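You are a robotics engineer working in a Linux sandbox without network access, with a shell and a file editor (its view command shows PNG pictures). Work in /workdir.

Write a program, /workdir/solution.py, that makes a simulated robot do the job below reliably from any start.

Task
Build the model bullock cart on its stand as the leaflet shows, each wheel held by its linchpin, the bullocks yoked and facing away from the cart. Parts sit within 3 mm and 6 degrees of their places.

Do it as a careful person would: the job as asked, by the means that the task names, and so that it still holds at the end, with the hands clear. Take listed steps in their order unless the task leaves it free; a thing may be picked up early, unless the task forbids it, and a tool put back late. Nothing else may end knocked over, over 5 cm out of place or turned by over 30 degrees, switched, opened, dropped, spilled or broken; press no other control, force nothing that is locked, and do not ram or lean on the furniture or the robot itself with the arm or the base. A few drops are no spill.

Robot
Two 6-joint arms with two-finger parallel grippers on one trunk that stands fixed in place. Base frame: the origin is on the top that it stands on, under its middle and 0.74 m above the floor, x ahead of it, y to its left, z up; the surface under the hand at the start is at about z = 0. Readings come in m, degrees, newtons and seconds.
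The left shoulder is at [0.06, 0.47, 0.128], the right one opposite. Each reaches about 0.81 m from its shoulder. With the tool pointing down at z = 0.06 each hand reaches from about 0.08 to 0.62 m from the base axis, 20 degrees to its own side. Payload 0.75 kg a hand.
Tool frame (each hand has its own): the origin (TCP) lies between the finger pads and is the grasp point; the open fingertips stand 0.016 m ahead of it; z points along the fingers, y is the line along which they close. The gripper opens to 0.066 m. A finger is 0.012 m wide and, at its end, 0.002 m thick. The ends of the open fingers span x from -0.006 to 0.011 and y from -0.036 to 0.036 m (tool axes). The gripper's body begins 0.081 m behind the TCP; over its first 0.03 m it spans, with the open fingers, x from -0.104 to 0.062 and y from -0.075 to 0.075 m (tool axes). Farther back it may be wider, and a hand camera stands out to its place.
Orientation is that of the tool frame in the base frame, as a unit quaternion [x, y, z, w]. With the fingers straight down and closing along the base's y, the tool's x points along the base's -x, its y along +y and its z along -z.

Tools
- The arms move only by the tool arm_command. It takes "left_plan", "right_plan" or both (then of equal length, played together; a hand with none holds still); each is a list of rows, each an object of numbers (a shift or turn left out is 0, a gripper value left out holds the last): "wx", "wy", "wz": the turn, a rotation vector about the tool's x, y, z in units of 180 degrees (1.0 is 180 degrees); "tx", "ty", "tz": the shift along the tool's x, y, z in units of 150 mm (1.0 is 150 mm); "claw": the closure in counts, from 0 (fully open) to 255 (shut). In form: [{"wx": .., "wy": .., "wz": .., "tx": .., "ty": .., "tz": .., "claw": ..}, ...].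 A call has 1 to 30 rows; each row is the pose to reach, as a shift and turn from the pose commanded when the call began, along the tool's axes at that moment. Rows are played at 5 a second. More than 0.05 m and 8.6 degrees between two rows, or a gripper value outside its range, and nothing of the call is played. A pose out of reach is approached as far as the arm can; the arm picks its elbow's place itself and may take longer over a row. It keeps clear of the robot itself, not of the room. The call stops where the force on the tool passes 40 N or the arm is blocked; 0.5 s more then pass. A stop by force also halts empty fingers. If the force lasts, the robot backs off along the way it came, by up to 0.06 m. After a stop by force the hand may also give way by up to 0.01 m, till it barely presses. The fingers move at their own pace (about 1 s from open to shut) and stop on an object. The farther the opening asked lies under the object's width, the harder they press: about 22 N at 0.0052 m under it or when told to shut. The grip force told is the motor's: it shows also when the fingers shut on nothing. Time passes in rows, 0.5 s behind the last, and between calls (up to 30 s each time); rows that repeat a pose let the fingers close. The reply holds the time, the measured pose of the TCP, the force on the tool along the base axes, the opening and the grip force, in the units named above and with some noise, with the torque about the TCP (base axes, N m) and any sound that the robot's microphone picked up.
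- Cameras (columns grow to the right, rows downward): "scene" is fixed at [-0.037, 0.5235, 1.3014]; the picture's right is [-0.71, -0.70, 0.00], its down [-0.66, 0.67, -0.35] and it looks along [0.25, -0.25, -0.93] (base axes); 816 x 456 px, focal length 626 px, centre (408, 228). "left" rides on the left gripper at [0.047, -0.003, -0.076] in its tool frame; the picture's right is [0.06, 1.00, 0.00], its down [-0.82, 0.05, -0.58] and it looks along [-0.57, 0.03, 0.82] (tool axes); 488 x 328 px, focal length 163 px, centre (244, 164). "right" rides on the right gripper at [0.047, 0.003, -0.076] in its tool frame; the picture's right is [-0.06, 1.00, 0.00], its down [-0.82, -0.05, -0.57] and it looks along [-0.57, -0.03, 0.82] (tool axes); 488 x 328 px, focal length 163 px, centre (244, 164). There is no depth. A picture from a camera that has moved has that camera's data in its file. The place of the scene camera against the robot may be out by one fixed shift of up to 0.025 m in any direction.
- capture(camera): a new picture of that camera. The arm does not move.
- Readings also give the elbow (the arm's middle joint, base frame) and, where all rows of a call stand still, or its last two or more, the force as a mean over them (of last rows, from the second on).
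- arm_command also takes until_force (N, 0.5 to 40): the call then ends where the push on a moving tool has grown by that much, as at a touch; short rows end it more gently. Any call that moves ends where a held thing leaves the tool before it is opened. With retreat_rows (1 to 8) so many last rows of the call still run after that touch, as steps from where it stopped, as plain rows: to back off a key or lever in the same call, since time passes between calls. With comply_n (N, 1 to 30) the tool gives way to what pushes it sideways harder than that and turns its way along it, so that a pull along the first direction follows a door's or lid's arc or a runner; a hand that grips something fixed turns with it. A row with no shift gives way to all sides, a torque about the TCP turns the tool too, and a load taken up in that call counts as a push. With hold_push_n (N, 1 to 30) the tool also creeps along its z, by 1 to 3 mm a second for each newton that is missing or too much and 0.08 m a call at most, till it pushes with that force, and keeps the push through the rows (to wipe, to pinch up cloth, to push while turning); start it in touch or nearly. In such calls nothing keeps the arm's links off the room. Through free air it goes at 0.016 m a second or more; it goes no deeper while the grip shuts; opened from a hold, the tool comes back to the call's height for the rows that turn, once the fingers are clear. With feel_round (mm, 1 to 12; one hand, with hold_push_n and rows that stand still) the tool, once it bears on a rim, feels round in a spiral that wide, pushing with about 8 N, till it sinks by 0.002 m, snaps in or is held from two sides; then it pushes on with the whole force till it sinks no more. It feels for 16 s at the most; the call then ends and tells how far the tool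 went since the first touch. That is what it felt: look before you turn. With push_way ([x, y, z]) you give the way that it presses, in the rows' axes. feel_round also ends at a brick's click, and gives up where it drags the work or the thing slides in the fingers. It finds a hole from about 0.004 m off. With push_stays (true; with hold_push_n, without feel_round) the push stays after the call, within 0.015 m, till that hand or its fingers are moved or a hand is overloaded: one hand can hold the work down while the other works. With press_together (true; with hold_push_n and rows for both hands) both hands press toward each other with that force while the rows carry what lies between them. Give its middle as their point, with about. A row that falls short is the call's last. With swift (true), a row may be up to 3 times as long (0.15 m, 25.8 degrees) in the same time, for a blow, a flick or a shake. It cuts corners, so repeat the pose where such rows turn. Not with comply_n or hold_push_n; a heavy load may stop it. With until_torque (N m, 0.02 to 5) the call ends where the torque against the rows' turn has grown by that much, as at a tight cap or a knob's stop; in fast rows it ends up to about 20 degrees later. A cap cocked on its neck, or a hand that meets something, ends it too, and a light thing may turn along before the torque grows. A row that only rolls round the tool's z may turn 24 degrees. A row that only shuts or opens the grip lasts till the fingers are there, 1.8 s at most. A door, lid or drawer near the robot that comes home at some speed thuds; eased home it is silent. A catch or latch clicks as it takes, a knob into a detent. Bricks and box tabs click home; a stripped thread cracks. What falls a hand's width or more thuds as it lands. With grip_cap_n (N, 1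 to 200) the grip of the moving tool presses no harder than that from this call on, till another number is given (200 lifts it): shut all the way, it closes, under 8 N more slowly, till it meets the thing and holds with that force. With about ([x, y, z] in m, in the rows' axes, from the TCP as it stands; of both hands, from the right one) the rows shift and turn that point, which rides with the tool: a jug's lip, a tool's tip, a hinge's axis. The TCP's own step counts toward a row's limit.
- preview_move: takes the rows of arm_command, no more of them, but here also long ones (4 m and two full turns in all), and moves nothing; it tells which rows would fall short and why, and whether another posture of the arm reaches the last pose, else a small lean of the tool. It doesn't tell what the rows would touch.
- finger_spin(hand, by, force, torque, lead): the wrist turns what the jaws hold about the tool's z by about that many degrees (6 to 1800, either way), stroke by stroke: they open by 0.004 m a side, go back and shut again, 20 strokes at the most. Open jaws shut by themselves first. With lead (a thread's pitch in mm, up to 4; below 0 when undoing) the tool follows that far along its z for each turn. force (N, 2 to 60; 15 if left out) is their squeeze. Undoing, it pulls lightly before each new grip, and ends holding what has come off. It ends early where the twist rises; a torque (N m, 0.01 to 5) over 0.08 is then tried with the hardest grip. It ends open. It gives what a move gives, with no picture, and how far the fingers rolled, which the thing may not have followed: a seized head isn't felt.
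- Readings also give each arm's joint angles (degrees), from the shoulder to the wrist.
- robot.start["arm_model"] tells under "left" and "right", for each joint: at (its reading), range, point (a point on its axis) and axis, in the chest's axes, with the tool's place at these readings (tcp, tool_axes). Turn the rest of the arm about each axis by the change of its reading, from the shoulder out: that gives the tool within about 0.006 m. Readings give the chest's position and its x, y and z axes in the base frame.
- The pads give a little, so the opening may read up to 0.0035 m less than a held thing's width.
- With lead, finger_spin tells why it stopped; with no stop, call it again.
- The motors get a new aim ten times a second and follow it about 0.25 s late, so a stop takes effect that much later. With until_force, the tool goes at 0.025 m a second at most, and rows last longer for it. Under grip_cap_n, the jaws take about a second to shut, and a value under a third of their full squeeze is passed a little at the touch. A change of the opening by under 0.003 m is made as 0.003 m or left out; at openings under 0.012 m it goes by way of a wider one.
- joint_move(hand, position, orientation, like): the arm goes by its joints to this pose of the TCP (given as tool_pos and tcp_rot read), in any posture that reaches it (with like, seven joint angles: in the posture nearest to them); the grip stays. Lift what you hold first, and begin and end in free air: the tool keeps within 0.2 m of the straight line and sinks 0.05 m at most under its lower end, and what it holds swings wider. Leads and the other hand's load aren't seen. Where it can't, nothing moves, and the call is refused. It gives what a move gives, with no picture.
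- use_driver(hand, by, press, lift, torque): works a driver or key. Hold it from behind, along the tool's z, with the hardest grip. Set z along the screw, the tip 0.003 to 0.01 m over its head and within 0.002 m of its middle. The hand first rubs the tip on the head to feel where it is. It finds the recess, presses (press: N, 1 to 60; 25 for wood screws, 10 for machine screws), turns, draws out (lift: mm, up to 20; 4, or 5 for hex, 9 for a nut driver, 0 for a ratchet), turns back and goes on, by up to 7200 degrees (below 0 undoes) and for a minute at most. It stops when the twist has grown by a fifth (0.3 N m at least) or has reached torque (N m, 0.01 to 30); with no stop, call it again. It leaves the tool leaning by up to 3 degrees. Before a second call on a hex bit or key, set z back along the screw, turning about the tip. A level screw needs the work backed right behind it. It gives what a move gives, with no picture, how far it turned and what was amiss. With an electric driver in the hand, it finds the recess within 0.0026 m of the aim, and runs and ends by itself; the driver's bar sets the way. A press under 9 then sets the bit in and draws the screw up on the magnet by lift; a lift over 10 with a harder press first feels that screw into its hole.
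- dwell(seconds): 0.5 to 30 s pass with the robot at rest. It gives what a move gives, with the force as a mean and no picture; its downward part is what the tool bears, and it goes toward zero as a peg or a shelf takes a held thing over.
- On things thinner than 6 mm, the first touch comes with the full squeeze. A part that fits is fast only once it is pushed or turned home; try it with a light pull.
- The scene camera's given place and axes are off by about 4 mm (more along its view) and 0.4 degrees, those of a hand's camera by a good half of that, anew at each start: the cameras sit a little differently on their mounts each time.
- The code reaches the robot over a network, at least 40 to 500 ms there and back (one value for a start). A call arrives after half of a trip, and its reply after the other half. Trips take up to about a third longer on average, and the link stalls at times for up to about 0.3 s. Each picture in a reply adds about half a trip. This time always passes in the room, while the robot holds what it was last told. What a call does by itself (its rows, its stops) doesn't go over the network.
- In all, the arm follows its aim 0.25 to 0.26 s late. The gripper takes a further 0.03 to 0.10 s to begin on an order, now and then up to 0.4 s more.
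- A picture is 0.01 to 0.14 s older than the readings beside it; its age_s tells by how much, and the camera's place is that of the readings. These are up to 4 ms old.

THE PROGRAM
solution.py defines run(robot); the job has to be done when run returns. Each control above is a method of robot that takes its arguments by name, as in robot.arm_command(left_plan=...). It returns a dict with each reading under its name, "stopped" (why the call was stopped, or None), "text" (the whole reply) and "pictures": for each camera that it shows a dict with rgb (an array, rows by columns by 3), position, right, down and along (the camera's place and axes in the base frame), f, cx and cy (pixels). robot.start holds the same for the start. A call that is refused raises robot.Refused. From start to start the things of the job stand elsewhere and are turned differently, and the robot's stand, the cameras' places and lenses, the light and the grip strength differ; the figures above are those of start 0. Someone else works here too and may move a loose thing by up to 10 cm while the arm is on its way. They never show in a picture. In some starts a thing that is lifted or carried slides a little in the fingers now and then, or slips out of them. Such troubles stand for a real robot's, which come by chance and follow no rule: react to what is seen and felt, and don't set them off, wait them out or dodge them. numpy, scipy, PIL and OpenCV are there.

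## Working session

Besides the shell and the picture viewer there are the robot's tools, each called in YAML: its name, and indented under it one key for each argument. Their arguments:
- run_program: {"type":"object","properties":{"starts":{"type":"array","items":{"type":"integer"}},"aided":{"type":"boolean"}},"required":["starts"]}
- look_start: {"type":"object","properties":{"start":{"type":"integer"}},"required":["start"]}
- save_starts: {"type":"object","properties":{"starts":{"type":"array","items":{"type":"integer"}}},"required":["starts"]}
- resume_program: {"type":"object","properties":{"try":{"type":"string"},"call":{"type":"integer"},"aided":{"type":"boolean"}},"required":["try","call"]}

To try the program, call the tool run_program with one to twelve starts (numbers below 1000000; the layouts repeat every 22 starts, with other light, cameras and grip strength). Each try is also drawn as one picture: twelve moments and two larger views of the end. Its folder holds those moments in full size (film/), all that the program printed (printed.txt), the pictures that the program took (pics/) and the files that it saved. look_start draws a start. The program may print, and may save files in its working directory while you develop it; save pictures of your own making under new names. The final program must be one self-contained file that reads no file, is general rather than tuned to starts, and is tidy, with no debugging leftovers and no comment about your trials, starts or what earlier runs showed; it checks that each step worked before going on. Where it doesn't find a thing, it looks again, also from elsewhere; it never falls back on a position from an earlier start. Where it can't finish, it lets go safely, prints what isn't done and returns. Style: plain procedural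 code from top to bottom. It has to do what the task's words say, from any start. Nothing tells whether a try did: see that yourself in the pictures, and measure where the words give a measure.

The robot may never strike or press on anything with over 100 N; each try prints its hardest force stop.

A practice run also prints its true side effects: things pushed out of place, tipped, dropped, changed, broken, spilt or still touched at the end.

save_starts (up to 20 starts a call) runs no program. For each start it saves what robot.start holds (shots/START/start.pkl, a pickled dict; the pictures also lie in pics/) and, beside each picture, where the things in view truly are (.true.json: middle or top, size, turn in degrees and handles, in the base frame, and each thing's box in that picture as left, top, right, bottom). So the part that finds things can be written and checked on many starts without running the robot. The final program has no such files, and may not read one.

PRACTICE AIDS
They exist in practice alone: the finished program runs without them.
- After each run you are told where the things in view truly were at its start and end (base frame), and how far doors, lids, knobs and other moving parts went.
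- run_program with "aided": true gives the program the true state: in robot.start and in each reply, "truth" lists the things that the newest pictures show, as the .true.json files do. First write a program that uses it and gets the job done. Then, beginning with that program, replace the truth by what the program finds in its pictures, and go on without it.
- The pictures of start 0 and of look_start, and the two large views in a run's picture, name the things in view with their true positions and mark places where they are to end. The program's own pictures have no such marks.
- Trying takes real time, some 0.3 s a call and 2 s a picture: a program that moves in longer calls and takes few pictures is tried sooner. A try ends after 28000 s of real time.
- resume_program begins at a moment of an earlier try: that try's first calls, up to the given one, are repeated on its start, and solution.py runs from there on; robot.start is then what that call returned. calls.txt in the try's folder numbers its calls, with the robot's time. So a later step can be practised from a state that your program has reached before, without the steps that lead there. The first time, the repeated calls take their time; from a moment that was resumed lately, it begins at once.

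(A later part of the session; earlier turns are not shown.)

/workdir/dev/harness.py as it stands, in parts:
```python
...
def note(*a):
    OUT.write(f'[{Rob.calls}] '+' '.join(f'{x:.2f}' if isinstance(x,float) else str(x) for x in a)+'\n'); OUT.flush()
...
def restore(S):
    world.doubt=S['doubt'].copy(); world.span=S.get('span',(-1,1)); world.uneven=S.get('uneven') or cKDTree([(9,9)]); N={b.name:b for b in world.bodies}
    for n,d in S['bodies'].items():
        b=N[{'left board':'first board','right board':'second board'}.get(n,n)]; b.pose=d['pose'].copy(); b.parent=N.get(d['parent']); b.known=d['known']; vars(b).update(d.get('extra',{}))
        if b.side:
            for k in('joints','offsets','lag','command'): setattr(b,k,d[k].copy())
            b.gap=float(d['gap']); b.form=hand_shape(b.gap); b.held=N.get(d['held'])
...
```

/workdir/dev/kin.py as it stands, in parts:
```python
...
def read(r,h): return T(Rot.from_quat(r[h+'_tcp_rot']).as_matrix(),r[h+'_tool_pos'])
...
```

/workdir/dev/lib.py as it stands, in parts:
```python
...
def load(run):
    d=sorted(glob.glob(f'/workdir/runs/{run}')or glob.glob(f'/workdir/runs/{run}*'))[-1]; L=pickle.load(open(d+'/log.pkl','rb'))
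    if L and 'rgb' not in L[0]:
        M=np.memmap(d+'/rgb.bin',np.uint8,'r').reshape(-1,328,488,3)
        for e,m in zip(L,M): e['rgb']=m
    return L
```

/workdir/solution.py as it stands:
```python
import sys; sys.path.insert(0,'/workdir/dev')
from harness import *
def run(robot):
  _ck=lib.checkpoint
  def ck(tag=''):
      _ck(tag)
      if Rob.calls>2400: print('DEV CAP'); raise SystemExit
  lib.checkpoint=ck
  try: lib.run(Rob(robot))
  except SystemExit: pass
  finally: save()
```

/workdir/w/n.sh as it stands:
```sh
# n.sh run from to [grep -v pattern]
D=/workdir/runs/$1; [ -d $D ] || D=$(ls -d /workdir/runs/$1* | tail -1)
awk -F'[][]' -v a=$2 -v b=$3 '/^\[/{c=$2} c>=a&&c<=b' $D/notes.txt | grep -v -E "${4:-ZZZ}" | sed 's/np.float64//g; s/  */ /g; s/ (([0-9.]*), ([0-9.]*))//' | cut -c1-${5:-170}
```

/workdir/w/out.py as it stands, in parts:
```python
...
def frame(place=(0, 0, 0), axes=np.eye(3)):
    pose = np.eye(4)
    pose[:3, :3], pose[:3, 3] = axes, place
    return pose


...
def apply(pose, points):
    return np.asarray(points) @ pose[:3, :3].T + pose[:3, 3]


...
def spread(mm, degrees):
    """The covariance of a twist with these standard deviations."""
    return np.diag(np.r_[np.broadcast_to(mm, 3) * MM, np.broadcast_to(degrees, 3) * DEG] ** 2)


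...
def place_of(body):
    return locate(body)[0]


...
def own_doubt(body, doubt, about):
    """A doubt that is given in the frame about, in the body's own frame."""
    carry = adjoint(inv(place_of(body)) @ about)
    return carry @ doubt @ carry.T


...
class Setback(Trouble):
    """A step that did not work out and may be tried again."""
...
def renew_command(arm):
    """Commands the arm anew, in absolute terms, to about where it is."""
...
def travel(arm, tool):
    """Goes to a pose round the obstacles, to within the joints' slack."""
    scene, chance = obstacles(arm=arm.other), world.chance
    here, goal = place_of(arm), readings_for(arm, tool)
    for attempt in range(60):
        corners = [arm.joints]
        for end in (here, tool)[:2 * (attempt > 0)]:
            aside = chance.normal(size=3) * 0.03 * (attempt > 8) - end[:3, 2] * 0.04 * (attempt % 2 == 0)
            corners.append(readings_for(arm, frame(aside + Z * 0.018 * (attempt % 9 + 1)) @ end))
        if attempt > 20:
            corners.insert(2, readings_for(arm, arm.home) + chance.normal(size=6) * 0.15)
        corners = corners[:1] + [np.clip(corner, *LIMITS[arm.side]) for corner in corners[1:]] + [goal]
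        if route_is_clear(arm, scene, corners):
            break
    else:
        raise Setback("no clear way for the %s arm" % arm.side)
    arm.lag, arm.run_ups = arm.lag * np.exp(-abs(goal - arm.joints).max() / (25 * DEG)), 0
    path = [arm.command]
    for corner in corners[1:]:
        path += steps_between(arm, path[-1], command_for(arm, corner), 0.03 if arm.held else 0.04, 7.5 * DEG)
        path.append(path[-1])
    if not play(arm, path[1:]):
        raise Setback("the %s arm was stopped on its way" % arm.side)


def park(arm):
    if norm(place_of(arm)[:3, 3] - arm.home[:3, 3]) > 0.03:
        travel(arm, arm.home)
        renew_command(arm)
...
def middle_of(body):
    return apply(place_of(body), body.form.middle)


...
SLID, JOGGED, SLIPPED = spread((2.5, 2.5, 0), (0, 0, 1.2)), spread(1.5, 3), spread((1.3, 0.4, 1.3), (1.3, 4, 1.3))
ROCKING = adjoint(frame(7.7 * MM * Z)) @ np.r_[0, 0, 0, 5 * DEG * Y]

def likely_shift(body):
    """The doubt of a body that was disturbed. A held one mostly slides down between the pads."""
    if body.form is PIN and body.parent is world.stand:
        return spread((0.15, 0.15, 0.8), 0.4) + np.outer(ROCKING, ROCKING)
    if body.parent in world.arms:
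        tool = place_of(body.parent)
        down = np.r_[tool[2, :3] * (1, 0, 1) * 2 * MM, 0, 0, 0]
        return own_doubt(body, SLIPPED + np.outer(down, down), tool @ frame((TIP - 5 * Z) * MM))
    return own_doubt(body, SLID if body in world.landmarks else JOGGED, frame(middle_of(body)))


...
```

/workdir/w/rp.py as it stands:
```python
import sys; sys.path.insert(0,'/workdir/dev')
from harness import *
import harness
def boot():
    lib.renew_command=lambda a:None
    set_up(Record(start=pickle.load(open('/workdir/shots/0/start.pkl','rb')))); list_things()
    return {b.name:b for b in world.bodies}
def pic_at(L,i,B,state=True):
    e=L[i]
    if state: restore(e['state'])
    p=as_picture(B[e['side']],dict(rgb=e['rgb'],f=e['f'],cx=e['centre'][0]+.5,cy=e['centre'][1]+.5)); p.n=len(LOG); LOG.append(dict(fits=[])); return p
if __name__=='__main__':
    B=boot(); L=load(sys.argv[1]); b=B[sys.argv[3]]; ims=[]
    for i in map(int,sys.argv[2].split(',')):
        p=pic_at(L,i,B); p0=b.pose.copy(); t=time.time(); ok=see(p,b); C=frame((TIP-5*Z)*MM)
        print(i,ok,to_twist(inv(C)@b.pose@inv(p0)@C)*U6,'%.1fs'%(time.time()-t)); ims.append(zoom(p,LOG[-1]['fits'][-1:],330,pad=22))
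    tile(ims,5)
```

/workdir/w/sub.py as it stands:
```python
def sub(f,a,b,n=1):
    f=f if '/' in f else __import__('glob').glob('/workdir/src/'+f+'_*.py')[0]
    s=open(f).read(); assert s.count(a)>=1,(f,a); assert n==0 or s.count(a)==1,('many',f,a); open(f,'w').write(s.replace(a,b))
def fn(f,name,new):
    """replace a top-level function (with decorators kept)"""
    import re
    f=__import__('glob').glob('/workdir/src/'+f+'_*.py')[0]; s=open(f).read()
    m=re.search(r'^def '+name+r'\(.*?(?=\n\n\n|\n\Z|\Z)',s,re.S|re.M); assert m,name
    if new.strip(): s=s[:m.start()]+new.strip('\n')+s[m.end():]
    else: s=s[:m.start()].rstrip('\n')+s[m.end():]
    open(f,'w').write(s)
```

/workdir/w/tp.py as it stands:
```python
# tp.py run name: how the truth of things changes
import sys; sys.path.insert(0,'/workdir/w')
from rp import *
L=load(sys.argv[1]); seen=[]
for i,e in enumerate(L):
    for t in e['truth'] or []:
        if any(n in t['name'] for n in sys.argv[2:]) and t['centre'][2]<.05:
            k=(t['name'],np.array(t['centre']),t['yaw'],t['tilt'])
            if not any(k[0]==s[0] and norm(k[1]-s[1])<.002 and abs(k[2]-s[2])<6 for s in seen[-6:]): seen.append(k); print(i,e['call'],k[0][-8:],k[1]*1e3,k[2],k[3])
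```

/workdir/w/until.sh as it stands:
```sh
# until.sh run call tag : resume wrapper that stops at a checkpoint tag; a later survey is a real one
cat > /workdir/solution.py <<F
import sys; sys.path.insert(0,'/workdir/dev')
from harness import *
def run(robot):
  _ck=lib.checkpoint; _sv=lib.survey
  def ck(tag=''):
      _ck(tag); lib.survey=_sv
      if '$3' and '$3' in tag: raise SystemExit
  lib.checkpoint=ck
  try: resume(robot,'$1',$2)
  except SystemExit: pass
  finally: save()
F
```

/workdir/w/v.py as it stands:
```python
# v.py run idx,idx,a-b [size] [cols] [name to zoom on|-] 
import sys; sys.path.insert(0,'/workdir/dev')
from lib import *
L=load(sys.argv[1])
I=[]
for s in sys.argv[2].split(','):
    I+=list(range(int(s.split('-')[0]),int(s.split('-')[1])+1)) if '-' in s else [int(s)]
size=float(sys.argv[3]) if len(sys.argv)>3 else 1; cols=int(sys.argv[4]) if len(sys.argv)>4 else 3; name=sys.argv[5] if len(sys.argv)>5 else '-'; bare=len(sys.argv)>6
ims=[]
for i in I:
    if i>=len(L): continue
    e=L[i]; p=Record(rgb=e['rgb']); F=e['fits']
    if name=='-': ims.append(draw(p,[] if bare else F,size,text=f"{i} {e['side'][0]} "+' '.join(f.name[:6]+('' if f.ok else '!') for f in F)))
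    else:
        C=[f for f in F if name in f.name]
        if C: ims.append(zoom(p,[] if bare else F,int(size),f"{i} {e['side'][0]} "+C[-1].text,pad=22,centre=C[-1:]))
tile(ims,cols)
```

```bash
cd /workdir && sh w/n.sh 106_start108 303 400 "views|fit |try |inspected|lean|caged|aim |entered|shown|pic[0-9]" 130 | head -60;  sh w/n.sh 106_start108 472 540 "views|fit |try |inspected|lean|caged|aim |entered|shown|pic[0-9]" 130 | head -40; sed -n 345,350p runs/106_start108/calls.txt | cut -c1-300
```

```text
[303] shove second board 1.03 [19.18 -0.06 -0. ] [197.48 451.74 5.14] [-0.1 0.04 -0.99] 78
[307] settle 0 0.53 [ 0.35 -0.28 0.16 -0.4 -0.08 0.82] [-1. 1. 1. 1. -1. 0.]
[309] settle 0 0.88 [-0.65 0.34 -0.13 0.31 -0.09 -0.24] [-1. 1. 1. 1. -1. -1.]
[310] settle 1 0.78 [-0.09 0.11 -0.23 0.15 0.22 -0.07] [-1. 1. 1. 1. -1. -1.]
[311] settle 2 0.78 [-0.21 0.16 0.11 0.07 -0.25 0.2 ] [-0. 1. 1. 1. -1. -1.]
[312] at grip [ 0.34 0.28 0.86 0.01 -0.07 0.45]
[315] shoved [361.5 450.5 6.2] tip gap 0 F [ 0 1 -7] pin [183 457 6] t90 B [356 450 7] -90
[317] CHECKPOINT 317 right linchpin real 1728
[338] plan right linchpin left w 37.00 [ 0.57 -0.82 -0.01] 16 13.38 2 [-0.51 -0.26 -0.82]
[344] settle 0 0.52 [-0.07 -0.17 0.16 -0.1 -0.25 0.18] [ 1. 1. 1. 1. -1. 1.]
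[346] settle 0 2.25 [-0.1 -0.13 -0.37 -0.1 0.88 -0.12] [ 1. 1. 1. 1. -1. 1.]
[347] settle 1 0.97 [-0.01 0.04 -0.12 -0.14 -0.01 0.02] [ 1. 1. 1. 1. -1. 1.]
[348] settle 2 2.17 [-0.06 -0.35 -0.34 0.04 0.69 -0.14] [ 1. 1. 1. 1. -1. 1.]
[349] settle 3 2.40 [-0.12 -0.43 -0.35 0.09 0.75 -0.38] [ 1. 1. 1. 1. -1. 1.]
[350] settle 4 2.38 [-0.31 -0.49 -0.32 0.05 0.64 -0.27] [ 1. 1. 1. 1. -1. 1.]
[352] settle 0 2.99 [-0.07 -0.43 -0.32 -0.11 1.03 -0.04] [ 1. 1. 1. 1. -1. 1.]
[353] settle 1 3.42 [-0.43 -0.58 -0.31 0.03 1.1 -0.52] [ 1. 1. 1. 1. -1. 1.]
[354] settle 2 3.49 [-0.03 -0.37 -0.41 -0.14 1.29 -0.27] [ 1. 1. 1. 1. -1. 1.]
[355] settle 3 4.02 [ 0.1 -0.36 -0.55 -0.09 1.58 0.03] [ 1. 1. 1. 1. -1. 1.]
[356] something is in the way of the left hand
[356] CHECKPOINT 356 right linchpin real 1772
[364] plan right linchpin left w 37.00 [ 0.51 -0.86 -0. ] 6 15.48 2 [-0.44 -0.26 -0.86]
[370] settle 0 6.44 [-0.64 -1.03 -1.46 -0.18 2.08 -0.67] [ 1. 1. 1. 1. -1. 1.]
[371] settle 1 3.05 [ 0.05 -0.18 -0.59 -0.09 1.44 -0.19] [ 1. 1. 1. 1. -1. 1.]
[372] settle 2 2.87 [-0.07 -0.07 -0.59 0.01 1.4 -0.21] [ 1. 1. 1. 0. -1. 1.]
[374] settle 0 4.53 [-0.06 -0.42 -0.55 0.04 1.79 0.23] [ 1. 1. 1. 0. -1. 1.]
[375] settle 1 4.55 [-0.19 -0.47 -0.49 0.05 1.73 -0.02] [ 1. 1. 1. 0. -1. 1.]
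[376] settle 2 4.31 [ 0.2 -0.39 -0.53 0.04 1.74 0.01] [ 1. 1. 1. 0. -1. 1.]
[377] something is in the way of the left hand
[377] CHECKPOINT 377 right linchpin real 1801
[383] plan right linchpin left w 37.00 [ 0.51 -0.86 0. ] 4 16.31 2 [-0.45 -0.26 -0.86]
[388] shove second board -0.32 [20.51 -0.09 -0.01] [205.02 448.12 5.73] [-0.12 -0. -0.99] 78
[392] settle 0 8.02 [-0.3 -0.54 -2.03 0.09 2.56 -0.32] [-1. 1. 1. 0. -1. 0.]
[393] settle 1 2.59 [ 0.05 0.02 -0.95 0.03 1.57 -0.35] [-1. 1. 1. 0. -1. 0.]
[394] settle 2 2.82 [-0.05 0.17 -1.06 0.04 1.53 -0.12] [-0. 1. 1. 0. -1. 0.]
[396] settle 0 4.29 [-0.16 -0.54 -0.88 -0.08 1.79 -0.05] [-0. 1. 1. -1. -1. 1.]
[397] settle 1 3.96 [-0.49 -0.45 -0.85 0.16 1.73 -0.52] [-1. 1. 1. -1. -1. 1.]
[398] settle 2 3.98 [-0.25 -0.49 -0.81 -0.01 1.92 -0.25] [-1. 1. 1. -1. -1. 1.]
[399] something is in the way of the left hand
[472] something is in the way of the left hand
[520] identify stand True [7.04 6.77 6.5 6.4 6.37 6.32 5.97 5.5 4.86 4.25 3.89 2.98] [318.57 183.93 38.8 ]
[520] identify first board True [7.35 7.13 7.02 5.99 5.46 5.4 4.39 4.28 4.19 3.56 2.67 1.65] [357.38 450.11 6.44]
[520] identify second board True [6.58 5.96 5.9 5.6 5.46 5.1 4.68 4.65 4.46 3.74 3.68 1.96] [310.86 -75.91 6.72]
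[520] identify bed True [7.96 7.88 5.56 5.23 3.56] [314.65 4.41 34.81]
[520] identify white bullock True [4.1 3.03 2.43 2.33 1.99] [409.04 370.53 46.45]
[520] identify black bullock True [2.26 1.37 0.79 0.55 0.21] [383.33 -60.28 46.24]
[520] identify yoke True [ 3.28 2.21 1.45 0.84 -0.67] [ 231.29 -126.18 26.71]
[520] identify left rail True [ 4.77 4.58 4.45 1.62 -0.15] [ 381.58 -120.42 24.4 ]
[520] identify right rail True [4.04 3.21 3. 2.79 2.47] [ 381.73 -176.35 24.89]
[520] identify doll True [1.91 1.8 1.77 1.65] [277.36 401.08 22.35]
[520] identify right linchpin True [2.59 1.83 1.57] [184.71 457.98 4.61]
[526] nudge 0 0.78 [ 0. -0.34 -0.94] False
[531] review ['right linchpin', 'white bullock', 'black bullock', 'bed', 'left rail', 'right rail', 'doll', 'yoke']
[531] CHECKPOINT 531 right linchpin real 2255
345 584.9 s capture
346 588.0 s arm_command
347 591.4 s arm_command
348 594.8 s arm_command
349 598.1 s arm_command
350 601.5 s arm_command
```

```bash
cd /workdir && export OMP_NUM_THREADS=1; python3 w/v.py 106_start108 59-63 330 5 "left linchpin"; python3 - <<'E'
import sys; sys.path.insert(0,'/workdir/w')
from rp import *
B=boot(); L=load('106_start108')
for i in range(58,67):
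    restore(L[i]['state']); b=B['left linchpin']; a=world.arms[0]
    T=[t for t in L[i]['truth'] or [] if 'linch' in t['name'] and t['centre'][1]>.55]
    print(i,L[i]['call'],(middle_of(b)/MM).round(1),place_of(b)[:3,2].round(2),'tip',(apply(place_of(a),FINGERTIPS)[0]/MM).round(1),[(t['centre'],t['yaw']) for t in T])
E
sh w/n.sh 106_start108 150 164 "views|fit |try " 250;  sh w/n.sh 106_start93 300 336 "views|fit |try " 150
```

```text
58 134 [194.  606.3   5.9] [-0.62  0.79  0.  ] tip [198.4 613.5  47.3] [([0.191, 0.606, 0.006], -143.0)]
59 153 [193.8 606.2   6.1] [-0.61  0.8  -0.01] tip [189.  616.1  42. ] [([0.191, 0.606, 0.006], -143.0)]
60 155 [193.2 606.7   5.2] [-0.6   0.8  -0.01] tip [187.  613.8  24.9] [([0.191, 0.606, 0.006], -143.0)]
61 158 [193.  606.7   5.2] [-0.6   0.8  -0.01] tip [186.1 614.2   2.9] [([0.195, 0.608, 0.006], 45.0)]
62 161 [196.  608.8   4.1] [-0.7   0.71  0.  ] tip [188.5 615.7   2.4] [([0.197, 0.61, 0.006], -130.0)]
63 166 [198.5 610.5   3.5] [-0.75  0.66  0.03] tip [214.2 611.7  45.2] [([0.192, 0.603, 0.006], 51.0)]
64 186 [193.7 604.3   4.1] [-0.77  0.64  0.01] tip [186.6 612.5  38.8] [([0.192, 0.603, 0.006], 51.0)]
65 188 [193.8 604.1   4.3] [-0.77  0.64  0.01] tip [185.5 610.9  24.8] [([0.192, 0.603, 0.006], 51.0)]
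66 191 [193.9 604.1   4.5] [-0.77  0.63  0.  ] tip [186.1 610.5   2.2] [([0.192, 0.603, 0.006], 51.0)]
[150] plan left linchpin left w 11.50 [ 0.14 -0.96 -0.23] 100 7.87 1 [ 0.03 -0.27 -0.96]
[153] pic59 l left linchpin n75 s0.83 m0.78 e2.8 x1 
[154] settle 0 0.61 [-0.17 -0.12 0.14 0.05 -0.12 -0.18] [-1. 1. 1. -1. -1. 1.]
[155] pic60 l left linchpin n78 s0.80 m0.77 e2.9 x2 
[156] settle 0 1.02 [-0.15 0.15 -0.12 -0.08 -0.06 0.16] [-1. 1. 1. -1. -1. 1.]
[157] settle 1 0.74 [ 0.25 0.02 -0.04 -0.08 0.28 0.63] [-1. 1. 1. -1. -1. 1.]
[158] pic61 l left linchpin n118 s0.93 m0.79 e3.7 x13 WIDE 
[159] settle 0 0.74 [ 0.17 -0.14 -0.04 -0.22 0.19 0.04] [-1. 1. 1. -1. -1. 1.]
[160] settle 1 0.73 [-0.08 -0.35 0.1 0.18 0.02 -0.36] [-1. 1. 1. -1. -1. 1.]
[161] pic62 l left linchpin n112 s0.85 m0.72 e3.0 x7 WIDE 
[162] !! arm_command stopped in row 14 (left hand): the force on the tool passed its limit at 40 N (the readings are from after the stop); the commanded pose is now the measured one t: 276.0 left joints allow a turn about the tool's z of: [250.0, -90
[164] the left arm was stopped near its goal
[164] CHECKPOINT 164 left linchpin real 1492
[300] settle 0 1.08 [-0.08 0.26 -0.3 0.14 0.11 -0. ] [-1. 1. 1. -1. -1. 1.]
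[301] settle 1 1.29 [ 0.32 -0.01 -0.13 -0.14 0.45 0.52] [-1. 1. 1. -1. -1. 1.]
[302] settle 2 0.65 [-0.17 0.04 -0.08 0.17 -0.08 -0.32] [-1. 1. 1. -1. -1. 1.]
[303] at grip [-0.62 -0.33 0.13 -0.22 0.02 -0.02]
[306] shoved [366.4 377.9 6.1] tip gap 0 F [ 1 0 -8] pin [247 536 6] t90 B [357 392 7] -90
[308] CHECKPOINT 308 right linchpin real 1727
[310] pic112 l right linchpin n77 s0.77 m0.72 e2.6 x1 
[325] plan right linchpin left w 11.50 [ 0.23 -0.85 -0.48] 75 9.26 2 [ 0.43 -0.31 -0.85]
[328] pic113 l right linchpin n68 s0.89 m0.78 e2.7 x1 
[329] settle 0 0.86 [-0.27 -0.28 -0.06 0.51 0.09 -0.69] [-1. 1. 1. -1. -1. 1.]
[330] pic114 l right linchpin n65 s0.92 m0.86 e3.2 x0 
[331] settle 0 2.11 [ 0.58 -0.3 -0.25 0.41 1.08 -1.22] [-1. 1. 1. -1. -1. 1.]
[332] !! arm_command stopped in row 13 (left hand): the force on the tool passed its limit at 40 N (the readings are from after the stop) (hand on the
[334] the left arm was stopped near its goal
[334] CHECKPOINT 334 right linchpin real 1764
[336] pic115 l right linchpin n84 s0.91 m0.83 e3.5 x0 
```

View /workdir/w/a.png

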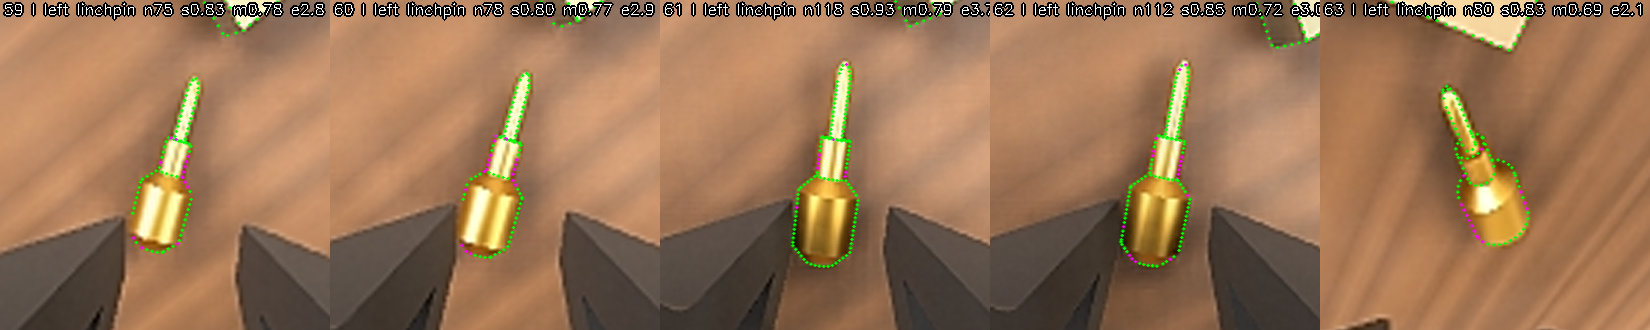

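```bash
cd /workdir && export OMP_NUM_THREADS=1; sh w/n.sh 106_start97 136 290 "views|fit |try |inspected|lean|caged|shown|settle" 130 | head -90; python3 w/tp.py 106_start97 linchpin | head -12
```

```text
[137] pic58 l left linchpin n93 s0.81 m0.75 e3.2 x2 WIDE 
[139] pic59 l second board n104 s0.86 m0.73 e3.0 x0 WIDE 
[139] pic59 l left linchpin n104 s0.88 m0.77 e3.4 x0 
[139] at grip [ 0.28 0.24 0.67 -0.14 -0.1 -0.11]
[140] gap 5.00 5.50
[142] pic60 l left linchpin n68 s0.90 m0.67 e1.7 x4 WIDE 
[142] SLID left linchpin [-4.15 0.81 13.92 0.16 2.55 -0.75] [ 0.02 -0. 1. ]
[142] lifted [ 5.18 0.29 -13.09 1.03 -0.56 0.69] 4.60
[142] CHECKPOINT 142 left linchpin real 1445
[142] held inf 7.89
[145] pic61 l left linchpin n71 s0.95 m0.68 e1.8 x1 
[147] pic62 r left linchpin n55 s0.63 m0.38 e-0.7 x3 WIDE REJECT
[150] pic63 r left linchpin n59 s0.56 m0.50 e0.5 x2 WIDE 
[152] pic64 r left linchpin n56 s0.50 m0.30 e-1.5 x0 REJECT
[153] the left linchpin is not where it was
[153] CHECKPOINT 153 left linchpin real 1470
[153] held inf 8.27
[157] pic65 l left linchpin n46 s0.68 m0.57 e0.8 x2 
[157] SLID left linchpin [-0.78 -0.05 3.32 -1.01 0.98 -1.07] [ 0.98 0.2 -0.01]
[159] pic66 r left linchpin n43 s0.55 m0.46 e-0.1 x9 WIDE 
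[162] pic67 r left linchpin n60 s0.59 m0.36 e-0.9 x6 REJECT
[162] the left linchpin is not where it was
[162] CHECKPOINT 162 left linchpin real 1489
[162] held inf 7.80
[166] pic68 l left linchpin n37 s0.68 m0.52 e0.3 x5 
[166] SLID left linchpin [-6.84 -3.39 5.91 0.06 1.48 0.23] [ 0.57 -0.66 0.49]
[168] pic69 r left linchpin n60 s0.64 m0.40 e-0.6 x1 REJECT
[171] pic70 r left linchpin n50 s0.53 m0.27 e-1.7 x1 REJECT
[171] the left linchpin is not where it was
[186] review ['left linchpin', 'right linchpin', 'white bullock', 'black bullock', 'bed', 'left rail', 'right rail', 'doll', 'yoke
[186] CHECKPOINT 186 left linchpin real 1531
[186] looking for left linchpin
[186] identify left linchpin False [] 
[188] identify left linchpin False [1.69] [319.96 479.78 24.6 ]
[190] identify left linchpin True [2.5 1.69] [318.68 480.43 14.92]
[192] pic77 l left linchpin n45 s0.94 m0.88 e2.6 x1 
[192] # stuck [-33.61 38.26 -5.13] 0.39
[196] pic78 l left linchpin n40 s0.93 m0.82 e2.0 x0 
[199] # hover 0 [0.51 0.51] [ 0.18 0.07 -0. -0.13 0.13 -0.18]
[203] off tip gap 21 F [ 5 -1 -1] pin [323 483 29] t130 B [343 445 7] -91
[203] looking for left linchpin
[203] identify left linchpin False [] 
[205] identify left linchpin False [2.4] [339.5 477.59 17.6 ]
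[207] identify left linchpin True [2.4 2.2] [340.61 479.44 20.16]
[209] pic82 l left linchpin n99 s0.91 m0.79 e3.3 x1 
[210] found [340.3 479.1 19.5] 90.50 tip gap 21 F [2 0 5] pin [332 483 20] t90 B [343 445 7] -91
[210] CHECKPOINT 210 left linchpin real 1560
[212] pic84 l left linchpin n111 s0.93 m0.78 e3.5 x1 
[212] plan left linchpin left w 11.50 [ 0.12 -0.95 -0.27] 90 9.02 1 [ 0.27 -0.13 -0.95]
[218] pic86 l left linchpin n76 s0.83 m0.65 e1.7 x0 
[220] pic87 l left linchpin n94 s0.93 m0.69 e2.3 x0 
[223] pic88 l left linchpin n105 s0.85 m0.60 e1.6 x0 
[223] at grip [ 0.22 -0.11 -0.17 -0.05 0.05 0.37]
[224] gap 10.60 11.50
[226] pic89 l left linchpin n69 s0.68 m0.54 e0.8 x10 
[226] lifted [ 0.94 -1.12 0.02 1.11 0.99 -3.78] 10.60
[226] CHECKPOINT 226 left linchpin real 1588
[226] held 3.77 8.13
[226] seat left 3.77 [ 0.66 0.69 -0.29]
[229] pic90 l left linchpin n75 s0.71 m0.63 e1.7 x3 
[231] pic91 r left linchpin n39 s0.88 m0.77 e1.7 x1 WIDE 
[233] pic92 r left linchpin n45 s0.79 m0.68 e1.4 x2 
[235] pic93 r left linchpin n46 s0.83 m0.62 e1.0 x0 
[237] pic94 r left linchpin n65 s0.80 m0.60 e1.1 x2 
[241] pic95 l left linchpin n77 s0.84 m0.61 e1.3 x1 WIDE 
[242] CHECKPOINT 242 standoff real 1622
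[243] pic96 r left linchpin n30 s0.97 m0.53 e-0.0 x1 
[244] pic97 l left linchpin n82 s0.86 m0.60 e1.3 x0 
[244] aim 3.79 doubt 0.78 0.78 [35.53 1.46 3.77]
[247] pic98 r left linchpin n16 s0.70 m0.65 e0.4 x0 
[248] pic99 l left linchpin n80 s0.85 m0.55 e0.8 x0 
[248] aim 0.73 doubt 0.62 0.62 [19.99 1.14 1.04]
[252] pic100 r left linchpin n21 s0.87 m0.67 e0.5 x0 WIDE 
[253] pic101 l left linchpin n85 s0.88 m0.53 e0.7 x1 
[253] aim 0.47 doubt 0.77 0.76 [15.88 1.38 2.43]
[255] pic102 r left linchpin n19 s0.90 m0.52 e-0.2 x0 
[256] pic103 l left linchpin n69 s0.76 m0.49 e0.2 x2 
[256] entered [12.1 2.37 1.02] hand [-10.96 -2.06 -5.06 0.13 -0.58 0.94]
[256] miss left linchpin 12.10
[258] pic104 r left linchpin n20 s0.83 m0.75 e0.9 x0 
[259] pic105 l left linchpin n75 s0.79 m0.51 e0.5 x1 
[259] aim 0.85 doubt 0.64 0.68 [24.07 2.99 0.63]
[261] pic106 r left linchpin n18 s0.78 m0.74 e0.9 x0 
[262] pic107 l left linchpin n80 s0.84 m0.52 e0.6 x0 
[262] aim 0.58 doubt 0.54 0.57 [19.38 1.62 1.13]
[267] pic108 r left linchpin n17 s0.70 m0.64 e0.4 x0 
[268] pic109 l left linchpin n74 s0.81 m0.50 e0.3 x0 
[268] aim 0.33 doubt 0.48 0.51 [15.42 1.21 0.46]
[270] pic110 r left linchpin n17 s0.77 m0.61 e0.2 x1 WIDE 
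[271] pic111 l left linchpin n51 s0.59 m0.39 e-0.6 x3 REJECT
0 4 linchpin [261. 596.   6.] 63.0 90
0 4 linchpin [185. 470.   6.] -142.0 90
60 142 linchpin [261. 593.  27.] 49.0 154
71 180 linchpin [310. 484.  33.] 142.0 180
79 203 linchpin [323. 483.  29.] 134.0 130
80 205 linchpin [332. 483.  20.] 90.0 90
89 226 linchpin [330. 484.  47.] 79.0 90
165 404 linchpin [469. 127.   6.] 67.0 90
165 404 linchpin [185. 470.   6.] -142.0 90
180 442 linchpin [468. 125.  35.] 74.0 90
262 706 linchpin [199. 471.  34.] -143.0 89
263 713 linchpin [338. 470.  20.] -62.0 90
```

```bash
cd /workdir && export OMP_NUM_THREADS=1; python3 - <<'E'
import sys; sys.path.insert(0,'/workdir/w')
from sub import *
sub('p5','''        raise Setback("the %s arm was stopped on its way" % arm.side)
''','''        raise Setback("the %s arm was stopped on its way" % arm.side)
    # The robot may cut a row short without saying so, and later rows count from there.
    if abs(arm.joints - goal).max() > 1.2 * DEG:
        note("drift", (arm.joints - goal) / DEG)
        renew_command(arm)
''')
sub('p6','''ROCKING = adjoint''','''ROLLED = spread((2, 2, 0.3), (1, 1, 5))
ROCKING = adjoint''')
sub('p6','''    return own_doubt(body, SLID if body in world.landmarks else JOGGED, frame(middle_of(body)))''','''    rolls = body.form is PIN and abs(place_of(body)[2, 2]) < 0.15
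    return own_doubt(body, SLID if body in world.landmarks else ROLLED if rolls else JOGGED, frame(middle_of(body)))''')
E
sh w/until.sh 106_start108 129 "right linchpin done"
```

```text
(no output)
```

resume_program:
  try: "106_start108"
  call: 129
  aided: true

```text
start 108: the program ran to its end; ended at 726 s after 280 calls; force stops 0; side effects: none; picture: runs/107_start108/film.png
truly, at the start (base frame, m): cart stand middle [0.319, 0.184, 0.04], turned -90.0 degrees; cart wheel middle [0.405, 0.525, 0.044], turned 0.0 degrees; brass linchpin middle [0.191, 0.606, 0.006], turned -143.0 degrees; cart side rail middle [0.38, -0.121, 0.026], turned -90.0 degrees; cart wheel middle [0.405, 0.45, 0.044], turned 0.0 degrees; brass linchpin middle [0.183, 0.457, 0.006], turned -155.0 degrees; cart side rail middle [0.38, -0.176, 0.026], turned -90.0 degrees; white toy bullock middle [0.394, 0.37, 0.047], turned -90.0 degrees; black toy bullock middle [0.379, -0.061, 0.047], turned -90.0 degrees; cart bed middle [0.314, 0.004, 0.035], turned -90.0 degrees; cart yoke middle [0.23, -0.126, 0.027], turned -90.0 degrees; green peg doll middle [0.265, 0.4, 0.025], turned -90.0 degrees; cart leaflet middle [0.597, 0.261, 0.133], turned -90.0 degrees; cart body board middle [0.31, -0.076, 0.011], turned -90.0 degrees; cart wheel board middle [0.345, 0.45, 0.007], turned -90.0 degrees; green cloth middle [0.388, -0.278, 0.024], its own corners [[0.387, -0.268, 0.001], [0.304, -0.326, 0.002], [0.439, -0.246, 0.033], [0.515, -0.295, 0.001]], 17% lying open
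truly, at the end (base frame, m): cart stand middle [0.319, 0.184, 0.04], turned -90.0 degrees; cart wheel middle [0.384, 0.139, 0.057], turned 180.0 degrees; brass linchpin middle [0.384, 0.124, 0.068], turned -103.0 degrees; cart side rail middle [0.38, -0.121, 0.026], turned -90.0 degrees; cart wheel middle [0.384, 0.228, 0.057], turned 180.0 degrees; brass linchpin middle [0.384, 0.243, 0.068], turned 148.0 degrees; cart side rail middle [0.38, -0.176, 0.026], turned -90.0 degrees; white toy bullock middle [0.4, 0.369, 0.047], turned -90.0 degrees; black toy bullock middle [0.379, -0.061, 0.047], turned -90.0 degrees; cart bed middle [0.314, 0.004, 0.035], turned -90.0 degrees; cart yoke middle [0.23, -0.126, 0.027], turned -90.0 degrees; green peg doll middle [0.271, 0.4, 0.025], turned -91.0 degrees; yellow plug middle [0.259, -0.434, 0.02], turned -90.0 degrees; yellow plug middle [0.259, -0.392, 0.02], turned -90.0 degrees; green plug middle [0.259, -0.476, 0.02], turned -90.0 degrees; green plug middle [0.259, -0.518, 0.02], turned -90.0 degrees
```

```bash
cd /workdir && export OMP_NUM_THREADS=1; sh w/n.sh 107_start108 129 420 "views|fit |try |inspected|lean|caged|shown|settle|pic[0-9]|aim |entered" 130 | head -60; python3 w/build.py; awk 'length>120' solution.py | head -3; grep -n "note(\|probe(\|say(\|checkpoint\|# dev\|log_" solution.py; python3 -c "import ast;ast.parse(open('solution.py').read())"; head -24 solution.py; cp solution.py w/final_a.py; cp -r src w/src_c15
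```

```text
[129] CHECKPOINT 129 survey real 99
[144] plan left linchpin left w 11.50 [-0. -1. -0.] 90 9.27 1 [ 0. -0. -1.]
[151] at grip [ 0.24 0.1 0. 0.09 -0.07 -0.05]
[152] gap 10.60 11.50
[154] lifted [ 0.64 0.17 0.21 0.11 -0.11 0.31] 10.60
[154] CHECKPOINT 154 left linchpin real 140
[154] held inf 8.15
[168] at grip [ 0.23 0.39 0.09 0.03 -0.23 0.03]
[169] gap 4.60 5.50
[173] passed [-0.62 0.27 1.14 -0.14 -0.34 -0.37] 4.60
[173] CHECKPOINT 173 left linchpin real 164
[173] held inf 4.62
[188] at grip [ 0.14 -0.86 0.49 0.13 -0.22 0.09]
[189] gap 10.60 11.50
[193] passed [-1.05 0.13 1.31 0.22 0.97 -0.18] 10.60
[193] CHECKPOINT 193 left linchpin real 187
[193] held 1.79 8.15
[193] seat left 1.79 [-0. 0.28 -0.96]
[210] CHECKPOINT 210 standoff real 212
[224] off centre 0.00
[228] released True [-0.09 1.42 7.18] 1.04
[232] nudge 0 0.43 [ 0. -0.34 -0.94] False
[256] CHECKPOINT 256 left linchpin done real 255
[263] shove second board 0.73 [19.42 -0.07 -0.01] [193.48 466.41 5.82] [-0.31 -0.06 -0.95] 78
[271] at grip [-0.13 -0.18 0.16 0.07 0.15 0.35]
[274] shoved [361.9 450.5 6.3] tip gap 0 F [ 0 1 -7] pin [183 457 6] t90 B [352 449 7] -90
[276] CHECKPOINT 276 right linchpin real 284
[287] plan right linchpin left w 37.00 [ 0.58 -0.81 0.02] 8 13.94 2 [-0.53 -0.23 -0.82]
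[297] at grip [-0.17 0.2 0.14 0.16 -0.03 -0. ]
[298] gap 35.70 37.00
[300] lifted [-0.2 -0.19 0.35 -0.76 0.86 0.52] 35.70
[300] CHECKPOINT 300 right linchpin real 304
[300] held inf 7.71
[313] at grip [-0.16 0.47 -0.29 -0.95 -0.14 0.2 ]
[314] gap 4.60 5.50
[318] passed [ 1.22 0.11 0.02 0.35 0.44 -0.79] 4.90
[318] CHECKPOINT 318 right linchpin real 327
[318] held inf 4.41
[332] at grip [-0.56 0.31 0.2 0.12 0.05 -0.06]
[333] gap 10.60 11.50
[337] passed [-2. 0. 0.96 0.49 1.96 0.19] 10.60
[337] CHECKPOINT 337 right linchpin real 352
[337] held 1.47 7.92
[337] seat left 1.47 [ 0.01 -0.29 -0.96]
[352] CHECKPOINT 352 standoff real 376
[368] off centre -0.00
[373] released True [-0.46 1.43 7.26] 1.38
[379] nudge 0 0.25 [ 0. 0.34 -0.94] False
[409] CHECKPOINT 409 right linchpin done real 426
[409] END real 426 cpu 79 rss 302 MB
unused []
2573 lines
"""Builds the model bullock cart on its stand, in the leaflet's order.

The hands' cameras find the things by fitting their shapes to the edges in the pictures, and one filter keeps the
poses of the things and the errors of the arms. Each part is taken, passed to the other hand if need be, measured in
the fingers, aimed at its seat by sight, put in and looked at again. A step that fails is tried anew.
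"""
import itertools
from contextlib import suppress
from functools import lru_cache
from operator import attrgetter, itemgetter
from types import SimpleNamespace

import cv2
import numpy as np
from numpy.linalg import inv, norm
from scipy.spatial import cKDTree
from scipy.spatial.transform import Rotation


class Record(SimpleNamespace):
    """Named values. A record equals only itself."""
    __eq__, __ne__, __hash__ = object.__eq__, object.__ne__, object.__hash__
```

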